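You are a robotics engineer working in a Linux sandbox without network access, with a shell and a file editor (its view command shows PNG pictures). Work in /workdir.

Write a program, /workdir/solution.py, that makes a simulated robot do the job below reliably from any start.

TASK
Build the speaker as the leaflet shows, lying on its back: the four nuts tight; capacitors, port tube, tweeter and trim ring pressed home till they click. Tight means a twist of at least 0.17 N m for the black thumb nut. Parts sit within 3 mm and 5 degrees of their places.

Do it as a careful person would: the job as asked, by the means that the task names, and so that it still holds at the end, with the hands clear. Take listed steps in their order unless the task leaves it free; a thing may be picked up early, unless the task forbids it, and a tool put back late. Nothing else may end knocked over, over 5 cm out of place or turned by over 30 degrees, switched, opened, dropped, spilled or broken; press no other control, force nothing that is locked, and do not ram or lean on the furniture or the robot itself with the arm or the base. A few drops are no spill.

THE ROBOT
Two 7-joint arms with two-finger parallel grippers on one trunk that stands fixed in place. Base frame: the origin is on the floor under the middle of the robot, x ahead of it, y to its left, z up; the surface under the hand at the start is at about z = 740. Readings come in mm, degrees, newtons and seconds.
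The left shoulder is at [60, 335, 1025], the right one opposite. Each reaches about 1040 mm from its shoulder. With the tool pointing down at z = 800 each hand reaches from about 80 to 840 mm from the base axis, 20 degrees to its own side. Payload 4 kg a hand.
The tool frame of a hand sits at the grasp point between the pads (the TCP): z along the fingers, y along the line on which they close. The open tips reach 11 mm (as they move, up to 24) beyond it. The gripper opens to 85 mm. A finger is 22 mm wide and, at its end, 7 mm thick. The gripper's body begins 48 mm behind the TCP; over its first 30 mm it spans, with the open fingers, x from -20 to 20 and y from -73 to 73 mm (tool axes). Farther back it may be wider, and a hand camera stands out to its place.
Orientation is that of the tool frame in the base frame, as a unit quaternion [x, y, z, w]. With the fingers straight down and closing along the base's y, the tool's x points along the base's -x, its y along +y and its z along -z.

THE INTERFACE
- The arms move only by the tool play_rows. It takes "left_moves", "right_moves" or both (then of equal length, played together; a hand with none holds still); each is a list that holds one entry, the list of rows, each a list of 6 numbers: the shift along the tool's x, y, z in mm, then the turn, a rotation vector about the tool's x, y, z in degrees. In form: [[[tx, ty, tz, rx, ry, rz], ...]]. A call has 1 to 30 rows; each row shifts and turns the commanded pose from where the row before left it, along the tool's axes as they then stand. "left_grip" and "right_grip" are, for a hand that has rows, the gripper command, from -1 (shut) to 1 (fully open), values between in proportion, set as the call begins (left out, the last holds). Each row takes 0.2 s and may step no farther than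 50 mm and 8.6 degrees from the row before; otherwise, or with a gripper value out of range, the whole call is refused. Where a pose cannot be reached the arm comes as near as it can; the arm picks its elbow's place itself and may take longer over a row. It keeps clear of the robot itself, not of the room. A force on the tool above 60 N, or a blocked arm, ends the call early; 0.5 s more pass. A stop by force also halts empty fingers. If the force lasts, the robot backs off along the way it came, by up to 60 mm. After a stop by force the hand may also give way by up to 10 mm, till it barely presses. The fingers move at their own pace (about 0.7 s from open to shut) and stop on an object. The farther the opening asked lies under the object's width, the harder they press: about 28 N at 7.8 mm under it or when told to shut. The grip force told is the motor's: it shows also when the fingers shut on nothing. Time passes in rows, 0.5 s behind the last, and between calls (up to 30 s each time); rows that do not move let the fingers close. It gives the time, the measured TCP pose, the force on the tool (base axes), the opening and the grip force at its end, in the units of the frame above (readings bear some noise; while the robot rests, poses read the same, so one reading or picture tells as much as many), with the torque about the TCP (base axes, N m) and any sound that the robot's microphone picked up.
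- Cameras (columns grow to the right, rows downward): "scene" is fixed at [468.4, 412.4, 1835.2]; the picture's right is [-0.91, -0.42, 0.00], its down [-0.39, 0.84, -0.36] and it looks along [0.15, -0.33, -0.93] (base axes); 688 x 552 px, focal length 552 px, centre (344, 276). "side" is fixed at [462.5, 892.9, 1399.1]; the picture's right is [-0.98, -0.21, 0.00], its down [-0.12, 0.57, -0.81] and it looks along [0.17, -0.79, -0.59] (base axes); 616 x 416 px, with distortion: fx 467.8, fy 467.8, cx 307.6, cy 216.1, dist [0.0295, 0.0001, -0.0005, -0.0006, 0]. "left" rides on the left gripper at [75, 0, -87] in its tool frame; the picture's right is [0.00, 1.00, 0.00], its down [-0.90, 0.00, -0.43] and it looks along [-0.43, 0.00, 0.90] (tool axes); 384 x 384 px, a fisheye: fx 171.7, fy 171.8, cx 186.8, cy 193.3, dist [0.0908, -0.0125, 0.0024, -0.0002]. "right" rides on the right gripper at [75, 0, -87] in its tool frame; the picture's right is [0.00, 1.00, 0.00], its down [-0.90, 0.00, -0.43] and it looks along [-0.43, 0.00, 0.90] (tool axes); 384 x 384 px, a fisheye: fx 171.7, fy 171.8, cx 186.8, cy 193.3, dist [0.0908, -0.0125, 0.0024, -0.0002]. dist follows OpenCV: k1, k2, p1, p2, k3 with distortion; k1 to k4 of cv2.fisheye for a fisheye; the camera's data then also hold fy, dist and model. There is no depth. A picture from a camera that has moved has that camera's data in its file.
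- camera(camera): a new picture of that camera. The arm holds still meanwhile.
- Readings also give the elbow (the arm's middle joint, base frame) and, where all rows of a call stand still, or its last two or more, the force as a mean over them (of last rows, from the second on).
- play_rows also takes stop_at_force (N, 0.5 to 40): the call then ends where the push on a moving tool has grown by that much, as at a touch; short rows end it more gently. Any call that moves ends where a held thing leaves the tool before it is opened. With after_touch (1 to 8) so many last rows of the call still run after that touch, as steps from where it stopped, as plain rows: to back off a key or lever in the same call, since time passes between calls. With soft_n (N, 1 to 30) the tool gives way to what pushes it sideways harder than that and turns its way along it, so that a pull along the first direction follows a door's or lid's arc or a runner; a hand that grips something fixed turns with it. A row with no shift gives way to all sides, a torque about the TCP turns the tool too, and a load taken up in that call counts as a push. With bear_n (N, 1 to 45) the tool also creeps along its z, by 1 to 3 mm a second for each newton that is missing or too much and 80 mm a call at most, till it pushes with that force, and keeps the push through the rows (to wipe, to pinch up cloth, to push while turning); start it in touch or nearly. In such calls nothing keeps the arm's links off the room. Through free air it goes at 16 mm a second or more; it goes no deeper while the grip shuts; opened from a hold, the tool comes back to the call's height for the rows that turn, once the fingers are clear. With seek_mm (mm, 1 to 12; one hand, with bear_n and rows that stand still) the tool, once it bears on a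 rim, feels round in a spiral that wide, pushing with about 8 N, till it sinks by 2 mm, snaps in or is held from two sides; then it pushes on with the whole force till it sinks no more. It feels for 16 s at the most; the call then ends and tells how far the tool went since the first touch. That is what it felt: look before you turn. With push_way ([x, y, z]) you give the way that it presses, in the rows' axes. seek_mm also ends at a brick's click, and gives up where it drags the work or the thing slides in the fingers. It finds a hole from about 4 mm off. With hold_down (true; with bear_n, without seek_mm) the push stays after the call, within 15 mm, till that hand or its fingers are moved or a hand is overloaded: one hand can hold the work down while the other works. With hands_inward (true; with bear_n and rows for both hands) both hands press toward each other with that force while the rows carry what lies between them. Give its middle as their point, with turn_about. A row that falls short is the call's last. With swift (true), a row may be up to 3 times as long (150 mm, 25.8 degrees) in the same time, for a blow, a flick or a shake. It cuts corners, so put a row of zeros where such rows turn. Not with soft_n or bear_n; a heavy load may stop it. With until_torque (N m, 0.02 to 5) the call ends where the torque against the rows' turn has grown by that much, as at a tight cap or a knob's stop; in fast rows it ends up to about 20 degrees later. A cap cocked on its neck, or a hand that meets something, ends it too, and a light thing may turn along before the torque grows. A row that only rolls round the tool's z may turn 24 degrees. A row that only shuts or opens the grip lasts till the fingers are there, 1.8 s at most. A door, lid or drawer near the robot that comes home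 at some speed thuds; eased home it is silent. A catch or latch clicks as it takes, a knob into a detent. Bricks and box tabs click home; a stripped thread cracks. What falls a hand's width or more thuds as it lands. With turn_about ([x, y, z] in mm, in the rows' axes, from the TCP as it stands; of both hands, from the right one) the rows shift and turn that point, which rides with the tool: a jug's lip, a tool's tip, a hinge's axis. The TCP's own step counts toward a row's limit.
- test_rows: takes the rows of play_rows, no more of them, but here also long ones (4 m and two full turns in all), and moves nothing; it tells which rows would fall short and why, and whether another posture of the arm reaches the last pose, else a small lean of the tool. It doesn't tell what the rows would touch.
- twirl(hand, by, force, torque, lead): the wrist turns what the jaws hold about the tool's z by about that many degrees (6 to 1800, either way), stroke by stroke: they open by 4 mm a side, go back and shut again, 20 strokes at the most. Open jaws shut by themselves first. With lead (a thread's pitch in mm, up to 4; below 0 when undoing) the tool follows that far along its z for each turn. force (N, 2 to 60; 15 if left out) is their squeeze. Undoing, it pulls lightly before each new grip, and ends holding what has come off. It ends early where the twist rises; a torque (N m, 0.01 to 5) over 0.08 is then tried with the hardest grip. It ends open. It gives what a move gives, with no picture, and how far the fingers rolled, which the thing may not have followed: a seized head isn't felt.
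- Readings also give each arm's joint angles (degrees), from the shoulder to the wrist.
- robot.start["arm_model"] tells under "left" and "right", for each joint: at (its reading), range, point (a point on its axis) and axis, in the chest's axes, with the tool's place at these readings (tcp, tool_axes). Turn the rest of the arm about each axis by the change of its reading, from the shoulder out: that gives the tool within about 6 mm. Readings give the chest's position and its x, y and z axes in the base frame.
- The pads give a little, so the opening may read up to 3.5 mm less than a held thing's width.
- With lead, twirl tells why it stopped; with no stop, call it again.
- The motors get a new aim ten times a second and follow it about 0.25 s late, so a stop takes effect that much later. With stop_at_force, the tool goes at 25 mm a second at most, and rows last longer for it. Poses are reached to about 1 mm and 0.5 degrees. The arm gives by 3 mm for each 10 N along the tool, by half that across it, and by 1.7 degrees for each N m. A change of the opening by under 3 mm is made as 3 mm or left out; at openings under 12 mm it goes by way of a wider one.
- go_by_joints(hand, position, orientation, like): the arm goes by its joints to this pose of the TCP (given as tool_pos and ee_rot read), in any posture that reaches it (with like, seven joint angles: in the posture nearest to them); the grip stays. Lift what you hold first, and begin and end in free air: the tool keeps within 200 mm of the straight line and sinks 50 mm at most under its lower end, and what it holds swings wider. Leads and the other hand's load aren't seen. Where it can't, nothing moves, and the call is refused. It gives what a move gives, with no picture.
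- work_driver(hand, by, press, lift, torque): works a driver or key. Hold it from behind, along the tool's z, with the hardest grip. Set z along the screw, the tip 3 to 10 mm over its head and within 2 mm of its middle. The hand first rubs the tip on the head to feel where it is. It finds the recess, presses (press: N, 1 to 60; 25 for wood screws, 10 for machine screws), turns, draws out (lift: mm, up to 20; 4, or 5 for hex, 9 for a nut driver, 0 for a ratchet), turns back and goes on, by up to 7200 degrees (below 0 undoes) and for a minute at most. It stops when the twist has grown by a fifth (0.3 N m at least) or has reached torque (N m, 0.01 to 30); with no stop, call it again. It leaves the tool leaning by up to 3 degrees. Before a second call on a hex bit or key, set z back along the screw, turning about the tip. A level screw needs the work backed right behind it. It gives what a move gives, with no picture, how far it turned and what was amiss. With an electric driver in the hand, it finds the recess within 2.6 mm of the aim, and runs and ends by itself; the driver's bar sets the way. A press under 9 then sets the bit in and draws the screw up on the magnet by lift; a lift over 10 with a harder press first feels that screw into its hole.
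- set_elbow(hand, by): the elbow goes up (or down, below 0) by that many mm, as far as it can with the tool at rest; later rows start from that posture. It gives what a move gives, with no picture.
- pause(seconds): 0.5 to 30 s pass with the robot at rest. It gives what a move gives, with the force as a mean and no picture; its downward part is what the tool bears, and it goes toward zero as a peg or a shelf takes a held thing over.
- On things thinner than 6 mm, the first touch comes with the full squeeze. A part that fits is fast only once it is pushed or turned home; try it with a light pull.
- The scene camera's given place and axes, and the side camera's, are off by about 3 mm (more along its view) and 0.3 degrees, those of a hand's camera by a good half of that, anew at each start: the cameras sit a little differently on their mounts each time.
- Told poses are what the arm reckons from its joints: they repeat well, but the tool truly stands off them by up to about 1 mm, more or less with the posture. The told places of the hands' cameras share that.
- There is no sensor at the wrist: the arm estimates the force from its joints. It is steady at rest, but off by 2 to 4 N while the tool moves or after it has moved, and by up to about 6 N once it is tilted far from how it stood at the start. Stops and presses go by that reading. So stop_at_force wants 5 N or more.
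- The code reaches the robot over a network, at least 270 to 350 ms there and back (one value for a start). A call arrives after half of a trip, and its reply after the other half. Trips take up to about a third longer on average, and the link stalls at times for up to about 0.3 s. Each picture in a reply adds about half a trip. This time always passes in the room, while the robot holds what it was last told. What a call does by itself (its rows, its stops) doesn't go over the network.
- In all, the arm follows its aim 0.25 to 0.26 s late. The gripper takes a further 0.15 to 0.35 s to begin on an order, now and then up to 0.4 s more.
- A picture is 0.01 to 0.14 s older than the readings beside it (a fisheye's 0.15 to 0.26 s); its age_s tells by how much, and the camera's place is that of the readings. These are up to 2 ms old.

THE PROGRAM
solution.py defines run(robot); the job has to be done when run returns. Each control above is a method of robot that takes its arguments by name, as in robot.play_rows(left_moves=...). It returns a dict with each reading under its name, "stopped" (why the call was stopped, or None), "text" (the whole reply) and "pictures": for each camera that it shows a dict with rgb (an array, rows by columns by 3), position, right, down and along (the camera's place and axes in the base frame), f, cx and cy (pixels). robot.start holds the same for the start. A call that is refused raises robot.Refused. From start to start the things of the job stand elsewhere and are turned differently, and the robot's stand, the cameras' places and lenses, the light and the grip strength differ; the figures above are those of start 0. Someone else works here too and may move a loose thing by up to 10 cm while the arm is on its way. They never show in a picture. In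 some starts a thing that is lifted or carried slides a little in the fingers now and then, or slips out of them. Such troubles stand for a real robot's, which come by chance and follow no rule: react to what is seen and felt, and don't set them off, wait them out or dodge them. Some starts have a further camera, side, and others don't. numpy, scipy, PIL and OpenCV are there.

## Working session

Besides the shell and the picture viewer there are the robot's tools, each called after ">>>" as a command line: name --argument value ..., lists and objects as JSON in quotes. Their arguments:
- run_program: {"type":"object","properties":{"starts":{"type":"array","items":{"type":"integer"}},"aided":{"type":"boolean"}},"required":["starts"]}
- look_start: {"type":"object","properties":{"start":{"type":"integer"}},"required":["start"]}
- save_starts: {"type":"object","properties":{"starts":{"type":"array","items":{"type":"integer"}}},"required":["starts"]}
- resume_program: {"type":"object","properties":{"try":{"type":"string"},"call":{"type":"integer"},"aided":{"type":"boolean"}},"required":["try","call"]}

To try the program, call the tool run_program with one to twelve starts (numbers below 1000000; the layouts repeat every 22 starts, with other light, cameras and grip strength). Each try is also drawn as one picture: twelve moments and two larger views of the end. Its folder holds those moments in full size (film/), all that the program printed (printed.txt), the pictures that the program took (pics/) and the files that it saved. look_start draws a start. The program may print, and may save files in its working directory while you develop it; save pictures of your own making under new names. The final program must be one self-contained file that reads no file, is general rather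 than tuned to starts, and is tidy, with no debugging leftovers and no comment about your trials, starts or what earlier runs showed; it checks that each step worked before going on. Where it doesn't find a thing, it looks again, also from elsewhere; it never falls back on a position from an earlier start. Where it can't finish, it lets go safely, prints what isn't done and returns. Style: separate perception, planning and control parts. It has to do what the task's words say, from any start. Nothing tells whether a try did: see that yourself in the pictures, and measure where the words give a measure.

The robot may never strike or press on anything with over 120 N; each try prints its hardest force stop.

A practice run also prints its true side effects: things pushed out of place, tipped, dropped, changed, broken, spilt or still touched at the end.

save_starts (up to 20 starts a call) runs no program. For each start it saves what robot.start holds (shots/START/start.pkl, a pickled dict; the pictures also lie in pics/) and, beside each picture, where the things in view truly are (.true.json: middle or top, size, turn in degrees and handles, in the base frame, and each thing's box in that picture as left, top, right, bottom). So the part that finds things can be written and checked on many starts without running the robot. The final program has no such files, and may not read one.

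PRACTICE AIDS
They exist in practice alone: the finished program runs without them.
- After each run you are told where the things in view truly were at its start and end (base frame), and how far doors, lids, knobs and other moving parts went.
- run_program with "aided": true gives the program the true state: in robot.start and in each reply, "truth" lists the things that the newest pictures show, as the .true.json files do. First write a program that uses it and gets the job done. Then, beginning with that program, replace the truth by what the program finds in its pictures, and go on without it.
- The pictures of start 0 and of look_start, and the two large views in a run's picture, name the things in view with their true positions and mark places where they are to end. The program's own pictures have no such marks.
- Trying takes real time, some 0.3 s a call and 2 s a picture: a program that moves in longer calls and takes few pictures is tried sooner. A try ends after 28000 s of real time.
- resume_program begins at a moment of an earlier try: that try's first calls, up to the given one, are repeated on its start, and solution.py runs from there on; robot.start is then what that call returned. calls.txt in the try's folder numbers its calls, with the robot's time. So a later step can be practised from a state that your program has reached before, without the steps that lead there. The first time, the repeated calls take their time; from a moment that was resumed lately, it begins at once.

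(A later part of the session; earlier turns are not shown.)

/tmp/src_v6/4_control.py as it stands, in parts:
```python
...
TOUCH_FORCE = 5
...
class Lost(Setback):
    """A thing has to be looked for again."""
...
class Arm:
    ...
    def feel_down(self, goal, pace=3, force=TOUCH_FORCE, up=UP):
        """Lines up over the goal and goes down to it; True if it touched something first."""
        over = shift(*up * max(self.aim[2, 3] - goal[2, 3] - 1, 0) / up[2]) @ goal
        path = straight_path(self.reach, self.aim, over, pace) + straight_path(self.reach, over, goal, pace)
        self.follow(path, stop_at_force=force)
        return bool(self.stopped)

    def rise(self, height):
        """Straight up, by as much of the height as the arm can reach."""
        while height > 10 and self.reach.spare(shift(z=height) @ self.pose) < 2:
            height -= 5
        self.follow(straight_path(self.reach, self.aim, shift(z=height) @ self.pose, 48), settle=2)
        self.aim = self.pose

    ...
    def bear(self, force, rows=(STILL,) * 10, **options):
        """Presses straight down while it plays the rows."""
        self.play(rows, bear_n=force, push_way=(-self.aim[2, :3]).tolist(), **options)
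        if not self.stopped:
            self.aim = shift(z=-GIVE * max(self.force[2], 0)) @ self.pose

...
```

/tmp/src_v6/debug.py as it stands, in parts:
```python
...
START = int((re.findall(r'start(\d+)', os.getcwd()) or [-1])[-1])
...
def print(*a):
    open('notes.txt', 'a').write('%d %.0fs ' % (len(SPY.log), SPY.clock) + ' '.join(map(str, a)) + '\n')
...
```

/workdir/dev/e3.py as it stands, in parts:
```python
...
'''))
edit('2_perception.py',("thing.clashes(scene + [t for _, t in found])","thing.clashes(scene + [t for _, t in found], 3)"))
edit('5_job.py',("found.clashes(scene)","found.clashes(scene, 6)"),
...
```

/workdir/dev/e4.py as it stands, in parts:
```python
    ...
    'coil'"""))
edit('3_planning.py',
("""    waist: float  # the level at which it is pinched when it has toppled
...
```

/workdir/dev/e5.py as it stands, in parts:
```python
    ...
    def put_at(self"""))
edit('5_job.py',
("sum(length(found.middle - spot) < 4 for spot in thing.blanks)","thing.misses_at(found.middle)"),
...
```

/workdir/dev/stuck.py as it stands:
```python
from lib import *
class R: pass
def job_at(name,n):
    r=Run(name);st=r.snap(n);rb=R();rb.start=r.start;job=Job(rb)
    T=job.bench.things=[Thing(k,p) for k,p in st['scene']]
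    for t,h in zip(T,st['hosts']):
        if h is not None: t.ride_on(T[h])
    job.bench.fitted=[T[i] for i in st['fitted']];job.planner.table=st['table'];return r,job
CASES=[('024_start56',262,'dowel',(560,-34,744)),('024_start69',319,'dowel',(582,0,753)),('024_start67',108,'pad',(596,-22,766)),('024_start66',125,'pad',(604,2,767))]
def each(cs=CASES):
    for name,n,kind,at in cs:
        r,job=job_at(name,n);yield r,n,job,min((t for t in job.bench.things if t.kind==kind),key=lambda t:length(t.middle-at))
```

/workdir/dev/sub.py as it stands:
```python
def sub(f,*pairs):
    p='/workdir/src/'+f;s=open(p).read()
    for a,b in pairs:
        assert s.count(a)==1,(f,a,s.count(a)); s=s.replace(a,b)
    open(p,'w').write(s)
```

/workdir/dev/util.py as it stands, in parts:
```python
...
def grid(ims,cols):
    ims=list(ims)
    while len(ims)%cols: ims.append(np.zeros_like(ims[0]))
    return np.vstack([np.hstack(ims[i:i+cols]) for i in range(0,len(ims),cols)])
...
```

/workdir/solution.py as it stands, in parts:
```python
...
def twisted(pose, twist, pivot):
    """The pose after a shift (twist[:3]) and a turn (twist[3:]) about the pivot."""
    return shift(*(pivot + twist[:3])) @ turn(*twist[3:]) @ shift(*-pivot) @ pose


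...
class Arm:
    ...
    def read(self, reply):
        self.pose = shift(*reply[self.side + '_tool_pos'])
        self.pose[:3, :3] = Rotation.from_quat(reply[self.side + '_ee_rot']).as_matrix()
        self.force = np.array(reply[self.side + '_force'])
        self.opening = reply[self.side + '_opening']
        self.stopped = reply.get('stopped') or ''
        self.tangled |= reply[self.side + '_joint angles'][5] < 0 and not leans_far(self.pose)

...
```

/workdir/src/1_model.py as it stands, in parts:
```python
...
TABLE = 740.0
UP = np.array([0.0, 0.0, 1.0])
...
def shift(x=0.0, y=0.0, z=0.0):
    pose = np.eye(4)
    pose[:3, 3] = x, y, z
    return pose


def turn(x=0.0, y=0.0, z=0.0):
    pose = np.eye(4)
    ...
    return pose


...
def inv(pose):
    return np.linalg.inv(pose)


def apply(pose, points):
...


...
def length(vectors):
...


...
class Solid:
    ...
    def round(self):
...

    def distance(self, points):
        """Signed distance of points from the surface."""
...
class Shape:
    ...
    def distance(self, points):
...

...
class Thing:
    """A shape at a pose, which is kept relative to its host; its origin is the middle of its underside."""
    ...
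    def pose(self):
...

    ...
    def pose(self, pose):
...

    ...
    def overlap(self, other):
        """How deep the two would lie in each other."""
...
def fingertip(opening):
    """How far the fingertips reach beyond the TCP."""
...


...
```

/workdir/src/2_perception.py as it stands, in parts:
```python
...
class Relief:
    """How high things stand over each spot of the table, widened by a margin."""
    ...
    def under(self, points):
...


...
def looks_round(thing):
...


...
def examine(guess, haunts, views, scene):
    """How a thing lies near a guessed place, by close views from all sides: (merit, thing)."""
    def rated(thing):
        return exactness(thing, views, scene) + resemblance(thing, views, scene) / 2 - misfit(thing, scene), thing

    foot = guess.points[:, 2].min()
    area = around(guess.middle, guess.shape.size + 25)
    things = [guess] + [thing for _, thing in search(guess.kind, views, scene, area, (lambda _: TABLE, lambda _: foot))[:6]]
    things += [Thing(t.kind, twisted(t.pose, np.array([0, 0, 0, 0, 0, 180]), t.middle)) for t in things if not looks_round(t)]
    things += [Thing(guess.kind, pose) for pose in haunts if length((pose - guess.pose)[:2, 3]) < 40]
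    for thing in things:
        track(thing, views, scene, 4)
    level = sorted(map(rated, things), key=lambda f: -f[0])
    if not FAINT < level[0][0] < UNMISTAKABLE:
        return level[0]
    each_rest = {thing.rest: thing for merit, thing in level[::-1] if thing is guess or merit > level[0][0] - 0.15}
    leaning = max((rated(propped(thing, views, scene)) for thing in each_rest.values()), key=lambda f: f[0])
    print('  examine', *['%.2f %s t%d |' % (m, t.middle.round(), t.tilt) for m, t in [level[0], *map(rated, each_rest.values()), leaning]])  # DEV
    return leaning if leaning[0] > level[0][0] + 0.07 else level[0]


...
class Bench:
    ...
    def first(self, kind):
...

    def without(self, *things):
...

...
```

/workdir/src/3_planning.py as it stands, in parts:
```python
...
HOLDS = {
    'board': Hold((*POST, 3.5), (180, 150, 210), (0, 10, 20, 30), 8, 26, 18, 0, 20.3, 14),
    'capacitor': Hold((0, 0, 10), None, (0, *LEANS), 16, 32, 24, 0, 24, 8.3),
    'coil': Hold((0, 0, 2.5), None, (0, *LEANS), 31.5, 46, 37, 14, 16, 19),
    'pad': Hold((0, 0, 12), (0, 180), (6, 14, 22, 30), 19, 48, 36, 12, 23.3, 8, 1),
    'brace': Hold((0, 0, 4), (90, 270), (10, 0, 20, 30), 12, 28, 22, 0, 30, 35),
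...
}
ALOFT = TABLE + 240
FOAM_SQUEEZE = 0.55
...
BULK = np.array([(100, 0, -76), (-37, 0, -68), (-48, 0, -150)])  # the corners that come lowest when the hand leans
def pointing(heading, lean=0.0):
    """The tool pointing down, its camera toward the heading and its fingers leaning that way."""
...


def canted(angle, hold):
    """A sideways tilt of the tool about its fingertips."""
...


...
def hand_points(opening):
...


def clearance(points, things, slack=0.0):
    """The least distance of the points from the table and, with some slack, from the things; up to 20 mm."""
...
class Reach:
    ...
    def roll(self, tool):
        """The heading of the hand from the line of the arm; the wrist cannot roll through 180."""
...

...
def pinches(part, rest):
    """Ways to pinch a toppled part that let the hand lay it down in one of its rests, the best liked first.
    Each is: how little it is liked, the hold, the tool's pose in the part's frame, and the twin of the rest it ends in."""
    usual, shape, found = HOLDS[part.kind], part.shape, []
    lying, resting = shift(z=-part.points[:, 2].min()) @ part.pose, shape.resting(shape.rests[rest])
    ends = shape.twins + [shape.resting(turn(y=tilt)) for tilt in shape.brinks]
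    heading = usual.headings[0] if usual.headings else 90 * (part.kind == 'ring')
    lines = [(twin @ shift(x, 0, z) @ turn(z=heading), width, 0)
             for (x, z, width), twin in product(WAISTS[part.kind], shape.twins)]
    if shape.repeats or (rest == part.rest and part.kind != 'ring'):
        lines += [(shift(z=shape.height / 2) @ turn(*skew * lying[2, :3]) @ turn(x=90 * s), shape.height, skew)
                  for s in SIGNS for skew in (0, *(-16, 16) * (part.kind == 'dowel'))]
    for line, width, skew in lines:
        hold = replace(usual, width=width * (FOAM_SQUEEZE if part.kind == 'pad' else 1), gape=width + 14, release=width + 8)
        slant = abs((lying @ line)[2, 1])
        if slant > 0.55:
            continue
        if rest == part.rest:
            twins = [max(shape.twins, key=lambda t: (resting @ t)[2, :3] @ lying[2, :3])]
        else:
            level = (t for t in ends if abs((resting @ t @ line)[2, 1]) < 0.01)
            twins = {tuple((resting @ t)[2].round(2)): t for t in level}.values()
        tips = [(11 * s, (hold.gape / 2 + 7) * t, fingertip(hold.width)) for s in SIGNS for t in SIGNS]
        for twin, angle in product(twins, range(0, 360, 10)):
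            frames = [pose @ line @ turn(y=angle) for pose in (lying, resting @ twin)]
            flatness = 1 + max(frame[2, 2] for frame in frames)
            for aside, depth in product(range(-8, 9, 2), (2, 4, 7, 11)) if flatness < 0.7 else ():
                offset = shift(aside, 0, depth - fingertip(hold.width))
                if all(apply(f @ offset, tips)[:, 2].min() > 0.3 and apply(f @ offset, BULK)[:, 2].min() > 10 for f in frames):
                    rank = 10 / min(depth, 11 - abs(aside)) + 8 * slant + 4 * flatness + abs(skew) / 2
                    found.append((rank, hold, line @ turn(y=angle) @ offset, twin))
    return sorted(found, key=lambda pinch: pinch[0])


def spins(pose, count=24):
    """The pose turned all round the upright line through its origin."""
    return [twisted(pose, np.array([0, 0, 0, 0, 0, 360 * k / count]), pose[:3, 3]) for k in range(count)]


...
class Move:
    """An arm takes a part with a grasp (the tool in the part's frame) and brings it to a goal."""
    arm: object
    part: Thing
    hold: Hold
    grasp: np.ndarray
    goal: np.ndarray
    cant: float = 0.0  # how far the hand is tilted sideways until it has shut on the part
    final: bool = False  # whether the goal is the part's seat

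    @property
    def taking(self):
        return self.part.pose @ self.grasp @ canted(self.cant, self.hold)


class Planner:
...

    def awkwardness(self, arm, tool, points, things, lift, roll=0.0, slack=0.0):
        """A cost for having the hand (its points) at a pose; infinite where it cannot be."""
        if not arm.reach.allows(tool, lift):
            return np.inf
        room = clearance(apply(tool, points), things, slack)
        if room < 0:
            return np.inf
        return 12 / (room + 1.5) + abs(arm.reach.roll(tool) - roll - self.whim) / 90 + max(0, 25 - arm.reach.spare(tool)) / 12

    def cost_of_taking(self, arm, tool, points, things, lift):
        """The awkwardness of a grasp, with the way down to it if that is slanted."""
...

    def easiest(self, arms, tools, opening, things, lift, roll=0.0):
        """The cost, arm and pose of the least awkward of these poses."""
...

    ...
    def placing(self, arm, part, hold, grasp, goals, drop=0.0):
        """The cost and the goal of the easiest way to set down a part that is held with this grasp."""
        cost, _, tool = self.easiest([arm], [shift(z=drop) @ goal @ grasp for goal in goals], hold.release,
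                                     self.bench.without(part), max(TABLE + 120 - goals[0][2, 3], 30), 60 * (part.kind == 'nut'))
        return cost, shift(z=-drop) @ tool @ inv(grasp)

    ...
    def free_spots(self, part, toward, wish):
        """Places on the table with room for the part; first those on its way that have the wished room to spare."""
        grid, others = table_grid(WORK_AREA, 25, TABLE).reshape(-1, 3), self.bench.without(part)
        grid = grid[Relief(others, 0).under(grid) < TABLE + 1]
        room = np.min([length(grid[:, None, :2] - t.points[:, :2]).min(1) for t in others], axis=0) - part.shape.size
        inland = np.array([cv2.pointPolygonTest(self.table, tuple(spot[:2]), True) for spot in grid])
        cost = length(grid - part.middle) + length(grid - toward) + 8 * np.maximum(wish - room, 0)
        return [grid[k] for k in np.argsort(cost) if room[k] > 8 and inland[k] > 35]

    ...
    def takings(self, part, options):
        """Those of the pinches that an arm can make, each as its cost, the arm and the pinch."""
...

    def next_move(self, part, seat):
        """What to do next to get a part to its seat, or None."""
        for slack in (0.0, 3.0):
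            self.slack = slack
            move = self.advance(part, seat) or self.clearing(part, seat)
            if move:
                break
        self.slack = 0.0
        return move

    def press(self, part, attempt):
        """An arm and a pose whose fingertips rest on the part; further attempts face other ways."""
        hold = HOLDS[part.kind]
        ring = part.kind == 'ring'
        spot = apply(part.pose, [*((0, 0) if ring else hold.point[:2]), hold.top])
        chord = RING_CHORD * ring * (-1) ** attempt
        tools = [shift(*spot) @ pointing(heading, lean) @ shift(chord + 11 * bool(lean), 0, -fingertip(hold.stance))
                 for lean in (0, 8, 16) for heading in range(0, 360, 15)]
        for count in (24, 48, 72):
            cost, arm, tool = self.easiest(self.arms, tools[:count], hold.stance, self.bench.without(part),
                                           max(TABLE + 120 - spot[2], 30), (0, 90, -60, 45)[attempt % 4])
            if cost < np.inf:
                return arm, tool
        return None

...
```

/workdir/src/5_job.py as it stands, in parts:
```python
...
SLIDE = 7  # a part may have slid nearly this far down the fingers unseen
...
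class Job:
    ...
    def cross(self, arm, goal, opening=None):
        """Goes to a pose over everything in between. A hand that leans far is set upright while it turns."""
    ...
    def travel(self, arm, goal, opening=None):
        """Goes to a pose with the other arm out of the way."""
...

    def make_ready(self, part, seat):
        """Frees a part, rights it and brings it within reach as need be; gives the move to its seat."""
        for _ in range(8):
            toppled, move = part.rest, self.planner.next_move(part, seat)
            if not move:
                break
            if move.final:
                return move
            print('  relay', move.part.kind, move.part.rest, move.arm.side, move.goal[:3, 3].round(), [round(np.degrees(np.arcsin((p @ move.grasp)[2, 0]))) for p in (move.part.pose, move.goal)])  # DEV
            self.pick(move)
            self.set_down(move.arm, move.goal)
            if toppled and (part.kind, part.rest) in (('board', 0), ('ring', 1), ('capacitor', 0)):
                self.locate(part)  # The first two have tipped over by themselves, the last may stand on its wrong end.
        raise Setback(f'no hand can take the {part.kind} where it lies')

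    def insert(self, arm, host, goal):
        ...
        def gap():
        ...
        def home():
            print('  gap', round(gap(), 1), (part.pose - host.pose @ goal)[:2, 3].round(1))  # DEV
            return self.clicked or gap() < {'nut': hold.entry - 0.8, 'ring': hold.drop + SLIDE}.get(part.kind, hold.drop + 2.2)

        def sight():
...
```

View /workdir/runs/026_start73/film.png

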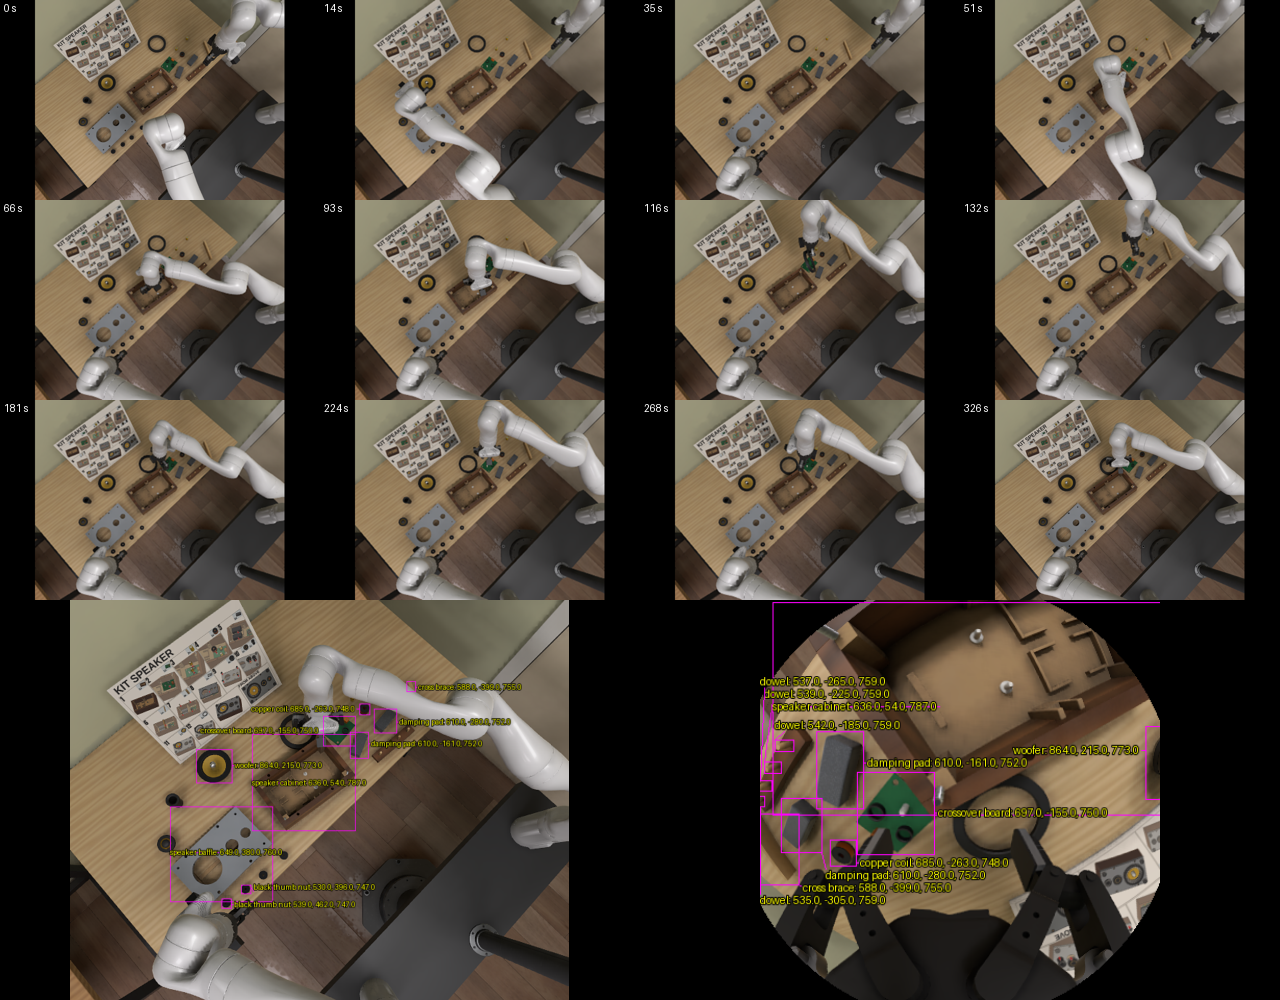

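```bash
cp -r /workdir/src /tmp/src_v7; cd /workdir/dev; export OMP_NUM_THREADS=1; python - <<'EOF'
from sub import sub
sub('3_planning.py',("""def spins(pose, count=24):""",'''def snatches(part, dice):
    """Rough pinches from all sides, with which a part has to line up as they shut: (rank, hold, grasp), best first."""
    found, shape = [], part.shape
    core = np.vstack([part.middle + share * (part.points - part.middle) for share in (1, 0.5)])
    spare = max(shape.size - 22, 0)
    for heading, lean, cant, aside, depth in dice.uniform((0, -30, -30, -1, 5), (360, 55, 30, 1, 16), (6000, 5)):
        frame = shift(*part.middle) @ pointing(heading, lean) @ turn(x=cant) @ shift(aside * (6 + spare))
        local = apply(inv(frame), core)
        local = local[abs(local[:, 0]) < 12]
        if len(local) < 8 or abs(local[:, 0].mean()) > 5:
            continue
        width, middle, tips = np.ptp(local[:, 1]), (local[:, 1].min() + local[:, 1].max()) / 2, local[:, 2].min() + depth
        askew = np.degrees(np.arccos(np.minimum(abs(frame[:3, 1] @ part.pose[:3, :3]), 1)))
        askew = askew.min() if shape.repeats else min(2 * askew[2], 90 - askew[2])
        if width < 76 and askew < 42 and tips > local[:, 2].mean() + 1.5 - 8 * (part.kind == 'pad'):
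            hold = replace(HOLDS[part.kind], width=round(width), gape=round(width) + 6, release=round(width) + 9)
            grasp = inv(part.pose) @ frame @ shift(0, middle, tips - fingertip(width))
            found.append((askew / 6 + 2 * abs(aside) + 20 / depth, hold, grasp))
    return sorted(found, key=lambda snatch: snatch[0])


def spins(pose, count=24):'''),
("""    final: bool = False  # whether the goal is the part's seat
""","""    final: bool = False  # whether the goal is the part's seat
    rough: bool = False  # whether the part may end up anyhow in the fingers
"""),
("""    def next_move(self, part, seat):""",'''    def fishing(self, part):
        """A move that gets a part out of a tight spot with a rough pinch, or None."""
        least, best, others = np.inf, None, self.bench.without(part)
        for (rank, hold, grasp), arm in product(snatches(part, self.dice), self.arms):
            if rank + 2 > least:
                break
            tool, points = part.pose @ grasp, hand_points(hold.gape)
            cost = rank + self.cost_of_taking(arm, tool, np.vstack([points, hand_points(hold.width // 2)]), others, 90)
            if cost < least and clearance(apply(tool, points), [part]) > 0:
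                least, best = cost, Move(arm, part, hold, grasp, part.pose, rough=True)
        return best

    def next_move(self, part, seat):'''))
EOF
cat > t63.py <<'EOF'
from stuck import *
CASES+=[('025_start74',168,'brace',(611,-139,746)),('025_start75',67,'capacitor',(717,-14,757))]
for r,n,job,part in each():
    P=job.planner;P.dice=np.random.default_rng(0)
    for P.slack in (0,3):
        t0=time.time();m=P.fishing(part)
        T=m and m.taking
        print(r.name,part.kind,P.slack,m and (m.arm.side,m.hold.width,'axis in part',m.grasp[:3,1].round(2),'lean,cant',np.degrees(np.arcsin(T[2,:2])).round(),'mid in tool',(apply(inv(T),part.middle)-[0,0,fingertip(m.hold.width)]).round(1),'aside',P.aside(m)[:3,3].round()),'%.0fs'%(time.time()-t0),flush=True)
        if m: break
EOF
time timeout 550 python t63.py; sed -n '/DROP brace/,/FAILED/p' ../runs/025_start74/notes.txt | cut -c1-160
```

```text
024_start56 dowel 0 None 2s
024_start56 dowel 3 None 2s
024_start69 dowel 0 None 28s
024_start69 dowel 3 None 26s
024_start67 pad 0 None 6s
024_start67 pad 3 ('right', 35, 'axis in part', array([-0.92,  0.05,  0.38]), 'lean,cant', array([7., 3.]), 'mid in tool', array([-26.1,  16. ,   4.7]), 'aside', array([855.,  65., 745.])) 7s
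024_start66 pad 0 None 11s
024_start66 pad 3 ('left', 76, 'axis in part', array([-1.  ,  0.02, -0.04]), 'lean,cant', array([-15.,  21.]), 'mid in tool', array([-4. ,  0.1,  4. ]), 'aside', array([830.,  15., 745.])) 6s
025_start74 brace 0 None 1s
025_start74 brace 3 None 1s
025_start75 capacitor 0 None 16s
025_start75 capacitor 3 ('right', 26, 'axis in part', array([-0.13,  0.18, -0.98]), 'lean,cant', array([18.,  7.]), 'mid in tool', array([ 2.7,  0.1, -3.4]), 'aside', array([830.,  65., 745.])) 21s
134 362s DROP brace [ 603. -187.  810.]
135 364s SETBACK the brace is not where it should be
142 373s   guess 1.33 [ 610. -136.  746.] 90
142 373s   guess 0.79 [ 719. -230.  755.] 0
142 373s   guess 0.72 [ 764. -326.  746.] 90
150 420s   examine 0.49 [ 611. -139.  746.] t89 | 0.49 [ 611. -139.  746.] t89 | 0.54 [ 612. -142.  753.] t89 |
159 474s   examine 0.12 [ 754. -301.  804.] t89 | 0.08 [ 758. -261.  755.] t0 | 0.12 [ 754. -301.  804.] t89 | 0.16 [ 752. -281.  757.] t7 |
168 516s   examine 0.19 [ 777. -400.  804.] t89 | 0.04 [ 762. -323.  746.] t89 | 0.19 [ 777. -400.  804.] t89 | 0.28 [ 782. -421.  806.] t59 |
168 516s   found brace [ 611. -139.  746.] 90 was [ 603. -187.  810.]
168 516s   TRUE [([611.0, -137.0, 754.0], 88)]
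168 516s SETBACK no hand can take the brace where it lies
169 536s SETBACK no hand can take the brace where it lies
170 538s SETBACK no hand can take the brace where it lies
171 541s SETBACK no hand can take the brace where it lies
172 544s SETBACK no hand can take the brace where it lies
172 544s FAILED brace no hand can take the brace where it lies
real	2m10.280s
user	1m56.548s
sys	0m2.380s
```

```bash
cp /tmp/src_v7/3_planning.py /workdir/src/; cd /workdir/dev; export OMP_NUM_THREADS=1; python - <<'EOF'
from sub import sub
sub('3_planning.py',("(part.kind == 'dowel'))]","(part.kind in ('dowel', 'capacitor')))]"),
("""    def press(self, part, attempt):""",'''    def dragging(self, part):
        """A move in which the shut fingertips drag a hemmed-in part to where it can be pinched, or None."""
        others, start = self.bench.without(part), part.pose
        options = pinches(part, part.rest) if part.shape.falls else []
        tightest = min(clearance(part.points + 2 * UP, others), 0) - 1
        ways = []
        for angle in range(0, 360, 20):
            for far in range(10, 61, 10):
                drag = shift(*far * turn(z=angle)[:3, 0])
                moved = Thing(part.kind, drag @ start)
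                if clearance(moved.points + 2 * UP, others) < tightest or self.inland(moved.middle) < 25:
                    break
                if far % 20 == 0:
                    part.pose = moved.pose
                    ways.append((len(list(self.takings(part, options[::len(options) // 30 + 1]))) - far / 100, drag))
        part.pose = start
        spot = np.r_[part.middle[:2], Relief([part], 2).under(part.middle)]
        tools = [shift(*spot) @ pointing(heading, lean) @ shift(11 * bool(lean), 0, -fingertip(0))
                 for lean in (0, 12, 24) for heading in range(0, 360, 15)]
        for (gain, drag), count in product(sorted(ways, key=lambda way: -way[0])[:8], (24, 72)):
            cost, arm, tool = self.easiest(self.arms, tools[:count], 0, others, 90)
            if gain > 0 and cost + self.awkwardness(arm, drag @ tool, hand_points(0), others, 90) < np.inf:
                return Move(arm, part, HOLDS[part.kind], inv(start) @ tool, drag @ start)
        return None

    def press(self, part, attempt):'''),
("""    def awkwardness(self""","""    def inland(self, spot):
        return cv2.pointPolygonTest(self.table, tuple(spot[:2]), True)

    def awkwardness(self"""),
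("""        inland = np.array([cv2.pointPolygonTest(self.table, tuple(spot[:2]), True) for spot in grid])
""",""),("inland[k] > 35","self.inland(grid[k]) > 35"))
sub('5_job.py',("""            if not move:
                break
            if move.final:""","""            if not move:
                self.drag(part)
                break
            if move.final:"""),
("""    def make_ready(self""",'''    def drag(self, part):
        """Drags a part into the open if there is a way; it then has to be looked for."""
        move = self.planner.dragging(part)
        if move:
            arm, tool = move.arm, move.taking
            self.travel(arm, shift(z=25) @ tool, 0)
            if arm.feel_down(shift(z=-8) @ tool):
                step = (move.goal - part.pose)[:3, 3] @ tool[:3, :3] / 20
                arm.bear(TOUCH_FORCE, [np.r_[step, 0, 0, 0]] * 20)
                part.pose = move.goal
            arm.rise(45)
            raise Lost(part, 'is hemmed in')

    def make_ready(self'''))
EOF
cat > t63.py <<'EOF'
from stuck import *
CASES+=[('025_start74',168,'brace',(611,-139,746)),('025_start75',67,'capacitor',(717,-14,757))]
for r,n,job,part in each(CASES[::-1]):
    P=job.planner;t0=time.time();m=P.dragging(part);T=m and m.taking;cab=job.bench.first('cabinet').pose
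    tk=[len(list(P.takings(part,pinches(part,part.rest)))) for P.slack in (0,3)]
    print(r.name,part.kind,'takings',tk,'local',apply(inv(cab),part.middle).round(),m and (m.arm.side,'lean',np.degrees(np.arcsin(T[2,0])).round(),'drag local',((m.goal-part.pose)[:3,3]@cab[:3,:3]).round()),'%.0fs'%(time.time()-t0),flush=True)
EOF
time timeout 550 python t63.py
```

```text
025_start75 capacitor takings [0, 0] local [67. 51. 17.] None 7s
025_start74 brace takings [0, 0] local [165. -10.   6.] ('right', 'lean', np.float64(-0.0), 'drag local', array([ 35., -20.,  -0.])) 2s
024_start66 pad takings [0, 0] local [ 44. -36.  27.] ('right', 'lean', np.float64(0.0), 'drag local', array([-59.,  11.,  -0.])) 39s
024_start67 pad takings [0, 0] local [ 63. -52.  26.] ('left', 'lean', np.float64(0.0), 'drag local', array([-28.,  53.,  -0.])) 9s
024_start69 dowel takings [0, 0] local [ 68. -54.  13.] None 10s
024_start56 dowel takings [1, 12] local [ 83. -91.   4.] None 9s
real	1m18.539s
user	1m12.995s
sys	0m0.330s
```

```bash
cd /workdir/dev; export OMP_NUM_THREADS=1; python - <<'EOF'
from sub import sub
sub('3_planning.py',("""        tightest = min(clearance(part.points + 2 * UP, others), 0) - 1
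        ways = []
""","""        depths, ways = np.array([part.overlap(other) for other in others]), []
"""),("""                if clearance(moved.points + 2 * UP, others) < tightest or self.inland(moved.middle) < 25:""",
"""                if any([moved.overlap(other) for other in others] > depths + 2) or self.inland(moved.middle) < 25:"""))
EOF
cat > t64.py <<'EOF'
from stuck import *
CASES=[CASES[1],('025_start75',67,'capacitor',(717,-14,757))]
for r,n,job,part in each(CASES):
    P=job.planner;cab=job.bench.first('cabinet');others=job.bench.without(part)
    print(r.name,'axis local',(inv(cab.pose)@part.pose)[:3,2].round(2))
    for play in (14,6):
      res=[]
      for _,h,g,_ in pinches(part,part.rest):
        for cant in (0,-8,8,-16,16):
            T=part.pose@g@canted(cant,h)
            if abs(T[2,0])>.75: continue
            res.append((round(clearance(apply(T,hand_points(h.width+play)),others,30)-0,1) if 0 else round(min(o.distance(apply(T,hand_points(h.width+play))).min() for o in others if length(o.middle-part.middle)<130),1),cant,h.width,round(np.degrees(np.arcsin(T[2,0]))),g[:3,1].round(2).tolist()))
      res.sort(reverse=True);print(play,res[:2],[x for x in res if x[1]==0][:2],flush=True)
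EOF
(timeout 300 python t64.py > /tmp/o3 2>&1 &); time timeout 550 python t63.py; sleep 20; cat /tmp/o3
```

```text
025_start75 capacitor takings [0, 0] local [67. 51. 17.] None 10s
025_start74 brace takings [0, 0] local [165. -10.   6.] ('right', 'lean', np.float64(-0.0), 'drag local', array([35., 20., -0.])) 3s
024_start66 pad takings [0, 0] local [ 44. -36.  27.] ('right', 'lean', np.float64(0.0), 'drag local', array([-59.,  11.,  -0.])) 65s
024_start67 pad takings [0, 0] local [ 63. -52.  26.] None 8s
024_start69 dowel takings [0, 0] local [ 68. -54.  13.] None 9s
024_start56 dowel takings [1, 12] local [ 83. -91.   4.] None 10s
024_start69 axis local [ 0.88 -0.47 -0.  ]
14 [(np.float64(-5.7), 16, 30, 0, [0.0, -0.28, -0.96]), (np.float64(-5.7), -16, 30, 0, [-0.0, 0.28, 0.96])] [(np.float64(-6.9), 0, 8, 0, [0.0, 1.0, 0.0]), (np.float64(-6.9), 0, 8, 0, [0.0, 1.0, 0.0])]
6 [(np.float64(-5.7), 16, 30, 10, [0.0, -0.28, -0.96]), (np.float64(-5.7), 16, 30, 0, [0.0, -0.28, -0.96])] [(np.float64(-6.1), 0, 8, 0, [0.0, 1.0, 0.0]), (np.float64(-6.1), 0, 8, 0, [0.0, -1.0, 0.0])]
025_start75 axis local [-0.97 -0.25 -0.  ]
14 [(np.float64(0.7), 8, 24, -10, [-0.0, -0.28, 0.96]), (np.float64(0.7), -8, 24, 10, [0.0, 0.28, -0.96])] [(np.float64(-3.3), 0, 24, 10, [0.0, 0.28, -0.96]), (np.float64(-3.3), 0, 24, -10, [-0.0, -0.28, 0.96])]
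6 [(np.float64(0.6), 8, 24, -10, [-0.0, -0.28, 0.96]), (np.float64(0.6), -8, 24, 10, [0.0, 0.28, -0.96])] [(np.float64(-1.2), 0, 24, 10, [0.0, 0.28, -0.96]), (np.float64(-1.2), 0, 24, 10, [0.0, 0.28, -0.96])]
real	1m48.622s
user	1m21.421s
sys	0m0.438s
```

```bash
cd /workdir/dev; export OMP_NUM_THREADS=1; python - <<'EOF'
from sub import sub
sub('3_planning.py',("""        lines += [(shift(z=shape.height / 2) @ turn(*skew * lying[2, :3]) @ turn(x=90 * s), shape.height, skew)
                  for s in SIGNS for skew in (0, *(-16, 16) * (part.kind in ('dowel', 'capacitor')))]
""","""        skews = np.array(SKEWS.get(part.kind, [(0, 0)])) @ [lying[2, :3], np.cross(lying[2, :3], UP)]
        lines += [(shift(z=shape.height / 2) @ turn(*skew) @ turn(x=90 * s), shape.height, length(skew))
                  for s, skew in product(SIGNS, skews)]
"""),("abs(skew) / 2","skew / 2"),
("""ALOFT = TABLE""","""SKEWS = {  # how far a pinch from end to end may be turned and tilted off a part's axis
    'dowel': tuple(product((0, -16, 16), (0,))), 'capacitor': tuple(product((0, -16, 16), (0, -8, 8))),
}
ALOFT = TABLE"""))
EOF
cat > t65.py <<'EOF'
from stuck import *
for r,n,job,part in each([('025_start75',67,'capacitor',(717,-14,757)),CASES[0]]):
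    P=job.planner;t0=time.time();m=P.next_move(part,job.bench.first('board').pose);print(m and (m.hold.width,m.goal[:3,3]),time.time()-t0)
EOF
timeout 200 python t65.py
cp x_drop.py x_drop2.py; cat >> x_drop2.py <<'EOF'
STEPS = STEPS[:{74: 7, 75: 3}[START]]
EOF
FAST=1 ./build.sh None dev/x_drop2.py
```

```text
(24, array([ 730., -222.,  748.])) 16.690601348876953
(30, array([ 722.5 , -222.99,  743.9 ])) 3.5212535858154297
```

>>> run_program --starts '[74,75]' --aided true

```text
start 74: the program ran to its end; ended at 668 s after 232 calls; force stops 0; side effects: none; picture: runs/027_start74/film.png
truly, at the start (base frame, mm): speaker cabinet middle [622.0, 26.0, 787.0], turned -90.0 degrees; crossover board middle [671.0, -178.0, 750.0], turned -90.0 degrees; copper coil middle [675.0, -257.0, 748.0], turned -104.0 degrees; damping pad middle [595.0, -160.0, 752.0], turned -87.0 degrees; damping pad middle [608.0, -309.0, 752.0], turned -79.0 degrees; cross brace middle [586.0, -388.0, 755.0], turned -79.0 degrees; dowel middle [542.0, -144.0, 759.0], turned -94.0 degrees; dowel middle [539.0, -184.0, 759.0], turned -94.0 degrees; dowel middle [536.0, -224.0, 759.0], turned -94.0 degrees; dowel middle [533.0, -264.0, 759.0], turned -94.0 degrees; speaker baffle middle [646.0, 344.0, 760.0], turned -88.0 degrees; woofer middle [844.0, 206.0, 773.0], turned -76.0 degrees; yellow capacitor middle [655.0, -299.0, 752.0], turned -86.0 degrees; yellow capacitor middle [724.0, -269.0, 752.0], turned -102.0 degrees; black thumb nut middle [529.0, 447.0, 747.0], turned -102.0 degrees; black thumb nut middle [530.0, 386.0, 747.0], turned -98.0 degrees
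truly, at the end (base frame, mm): speaker cabinet middle [624.0, 28.0, 787.0], turned -90.0 degrees; crossover board middle [625.0, -32.0, 763.0], turned -89.0 degrees; copper coil middle [625.0, -10.0, 764.0], turned -28.0 degrees; damping pad middle [597.0, 82.0, 761.0], turned -90.0 degrees; damping pad middle [650.0, 83.0, 761.0], turned 90.0 degrees; cross brace middle [624.0, 25.0, 795.0], turned -90.0 degrees; dowel middle [541.0, -143.0, 759.0], turned -95.0 degrees; dowel middle [539.0, -184.0, 759.0], turned -94.0 degrees; dowel middle [536.0, -224.0, 759.0], turned -94.0 degrees; dowel middle [533.0, -264.0, 759.0], turned -94.0 degrees; speaker baffle middle [646.0, 344.0, 760.0], turned -88.0 degrees; woofer middle [844.0, 206.0, 773.0], turned -76.0 degrees; yellow capacitor middle [603.0, -40.0, 768.0], turned -87.0 degrees; yellow capacitor middle [647.0, -39.0, 768.0], turned -101.0 degrees; black thumb nut middle [529.0, 447.0, 747.0], turned -102.0 degrees; black thumb nut middle [530.0, 386.0, 747.0], turned -98.0 degrees

start 75: the program ran to its end; ended at 364 s after 134 calls; force stops 0; side effects: none; picture: runs/027_start75/film.png
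truly, at the start (base frame, mm): speaker cabinet middle [658.0, 48.0, 787.0], turned -84.0 degrees; crossover board middle [667.0, -157.0, 750.0], turned -92.0 degrees; copper coil middle [678.0, -269.0, 748.0], turned -104.0 degrees; damping pad middle [593.0, -144.0, 752.0], turned -85.0 degrees; damping pad middle [612.0, -288.0, 752.0], turned -87.0 degrees; cross brace middle [583.0, -409.0, 755.0], turned -71.0 degrees; dowel middle [538.0, -155.0, 759.0], turned -92.0 degrees; dowel middle [536.0, -195.0, 759.0], turned -92.0 degrees; dowel middle [535.0, -235.0, 759.0], turned -92.0 degrees; dowel middle [533.0, -275.0, 759.0], turned -92.0 degrees; speaker baffle middle [660.0, 349.0, 760.0], turned -86.0 degrees; woofer middle [841.0, 237.0, 773.0], turned -99.0 degrees; yellow capacitor middle [767.0, -252.0, 752.0], turned -114.0 degrees; yellow capacitor middle [704.0, -333.0, 752.0], turned -117.0 degrees; black thumb nut middle [542.0, 432.0, 747.0], turned -90.0 degrees; black thumb nut middle [536.0, 380.0, 747.0], turned -86.0 degrees
truly, at the end (base frame, mm): speaker cabinet middle [658.0, 47.0, 787.0], turned -84.0 degrees; crossover board middle [666.0, -12.0, 763.0], turned -83.0 degrees; copper coil middle [678.0, -269.0, 748.0], turned -104.0 degrees; damping pad middle [593.0, -144.0, 752.0], turned -85.0 degrees; damping pad middle [612.0, -288.0, 752.0], turned -87.0 degrees; cross brace middle [583.0, -409.0, 755.0], turned -71.0 degrees; dowel middle [538.0, -155.0, 759.0], turned -92.0 degrees; dowel middle [536.0, -195.0, 759.0], turned -92.0 degrees; dowel middle [535.0, -235.0, 759.0], turned -92.0 degrees; dowel middle [533.0, -275.0, 759.0], turned -92.0 degrees; speaker baffle middle [660.0, 349.0, 760.0], turned -86.0 degrees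; woofer middle [841.0, 237.0, 773.0], turned -99.0 degrees; yellow capacitor middle [689.0, -17.0, 768.0], turned 66.0 degrees; yellow capacitor middle [645.0, -22.0, 768.0], turned -80.0 degrees; black thumb nut middle [542.0, 432.0, 747.0], turned -90.0 degrees; black thumb nut middle [536.0, 380.0, 747.0], turned -86.0 degrees
```

```bash
cd /workdir/dev; export OMP_NUM_THREADS=1; sed -n '/DROP brace/,$p' ../runs/027_start74/notes.txt | grep -E "SETBACK|found|TRUE|relay|ERROR|CRASH" | cut -c1-120; grep -E "SETBACK|found|TRUE|relay|ERROR|CRASH" ../runs/027_start75/notes.txt | cut -c1-120
python - <<'EOF'
from sub import sub
sub('2_perception.py',("""    things += [Thing(t.kind, twisted(t.pose, np.array([0, 0, 0, 0, 0, 180]), t.middle)) for t in things if not looks_round(t)]
""","""    things += [Thing(t.kind, twisted(t.pose, np.r_[0, 0, 0, 180 * UP], t.middle)) for t in things if not looks_round(t)]
"""))
sub('3_planning.py',("""                if all(apply(f @ offset, tips)[:, 2].min() > 0.3 and apply(f @ offset, BULK)[:, 2].min() > 10 for f in frames):
""","""                tools = [frame @ offset for frame in frames]
                if all(apply(tool, tips)[:, 2].min() > 0.3 and apply(tool, BULK)[:, 2].min() > 10 for tool in tools):
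"""),("""        return 12 / (room + 1.5) + abs(arm.reach.roll(tool) - roll - self.whim) / 90 + max(0, 25 - arm.reach.spare(tool)) / 12
""","""        stretch = max(0, 25 - arm.reach.spare(tool))
        return 12 / (room + 1.5) + abs(arm.reach.roll(tool) - roll - self.whim) / 90 + stretch / 12
"""),("""        cost, _, tool = self.easiest([arm], [shift(z=drop) @ goal @ grasp for goal in goals], hold.release,
                                     self.bench.without(part), max(TABLE + 120 - goals[0][2, 3], 30), 60 * (part.kind == 'nut'))
""","""        tools, lift = [shift(z=drop) @ goal @ grasp for goal in goals], max(TABLE + 120 - goals[0][2, 3], 30)
        cost, _, tool = self.easiest([arm], tools, hold.release, self.bench.without(part), lift, 60 * (part.kind == 'nut'))
"""))
sub('5_job.py',("""            return self.clicked or gap() < {'nut': hold.entry - 0.8, 'ring': hold.drop + SLIDE}.get(part.kind, hold.drop + 2.2)
""","""            expected = {'nut': hold.entry - 0.8, 'ring': hold.drop + SLIDE}.get(part.kind, hold.drop + 2.2)
            return self.clicked or gap() < expected
"""))
EOF
./build.sh final; cd ..; grep -n -E "DEV|FAST|RESUME|truth|open\(|pickle|print\(" solution.py; awk 'length>125' solution.py | wc -l; wc -l solution.py
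python - <<'EOF'
import ast,re,builtins
s=open('/workdir/solution.py').read();t=ast.parse(s)
defs=[n.name for n in ast.walk(t) if isinstance(n,(ast.FunctionDef,ast.ClassDef))]+[x.id for n in t.body if isinstance(n,ast.Assign) for x in ast.walk(n.targets[0]) if isinstance(x,ast.Name)]
print('unused',[d for d in defs if len(re.findall(r'\b'+d+r'\b',s))<2])
stored={n.id for n in ast.walk(t) if isinstance(n,ast.Name) and isinstance(n.ctx,ast.Store)}|set(defs)|{a.arg for a in ast.walk(t) if isinstance(a,ast.arg)}|set(dir(builtins))|{(a.asname or a.name) for a in ast.walk(t) if isinstance(a,ast.alias)}
print('undefined',{n.id for n in ast.walk(t) if isinstance(n,ast.Name)}-stored)
exec(compile(s,'s','exec'))
EOF
cp -r src /tmp/src_v8; cp solution.py /tmp/solution_028.py
```

```text
154 432s SETBACK the brace is not where it should be
169 480s   found brace [ 614. -161.  753.] 88 was [ 604. -185.  808.]
169 480s   TRUE [([615.0, -160.0, 753.0], 93)]
169 480s   relay brace 2 left [ 687. -222.  804.] [-24, 60]
184 543s   relay brace 1 right [ 555. -360.  770.] [50, -40]
198 587s SETBACK the right arm fell short
206 608s   relay brace 1 right [ 630. -335.  770.] [50, -40]
52 122s SETBACK the capacitor is not where it should be
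67 170s   found capacitor [711. -19. 757.] 90 was [710. -78. 853.]
67 170s   TRUE [([710.0, -18.0, 757.0], 90)]
67 170s   relay capacitor 1 right [ 736. -220.  748.] [20, 20]
77 220s   relay capacitor 1 right [ 555. -360.  740.] [50, -40]
107 297s   found capacitor [ 556. -360.  752.] 0 was [ 555. -360.  752.]
107 297s   TRUE [([555.0, -360.0, 752.0], 0)]
2087:        print('The speaker is built.')
2089:        print(f'Stopped: {trouble}. Not fitted:', ', '.join(kind for kind, _, _ in STEPS[done:]))
2093:        print(f'The hands are not clear: {trouble}.')
0
2093 solution.py
unused ['__len__']
undefined {'refusal'}
```

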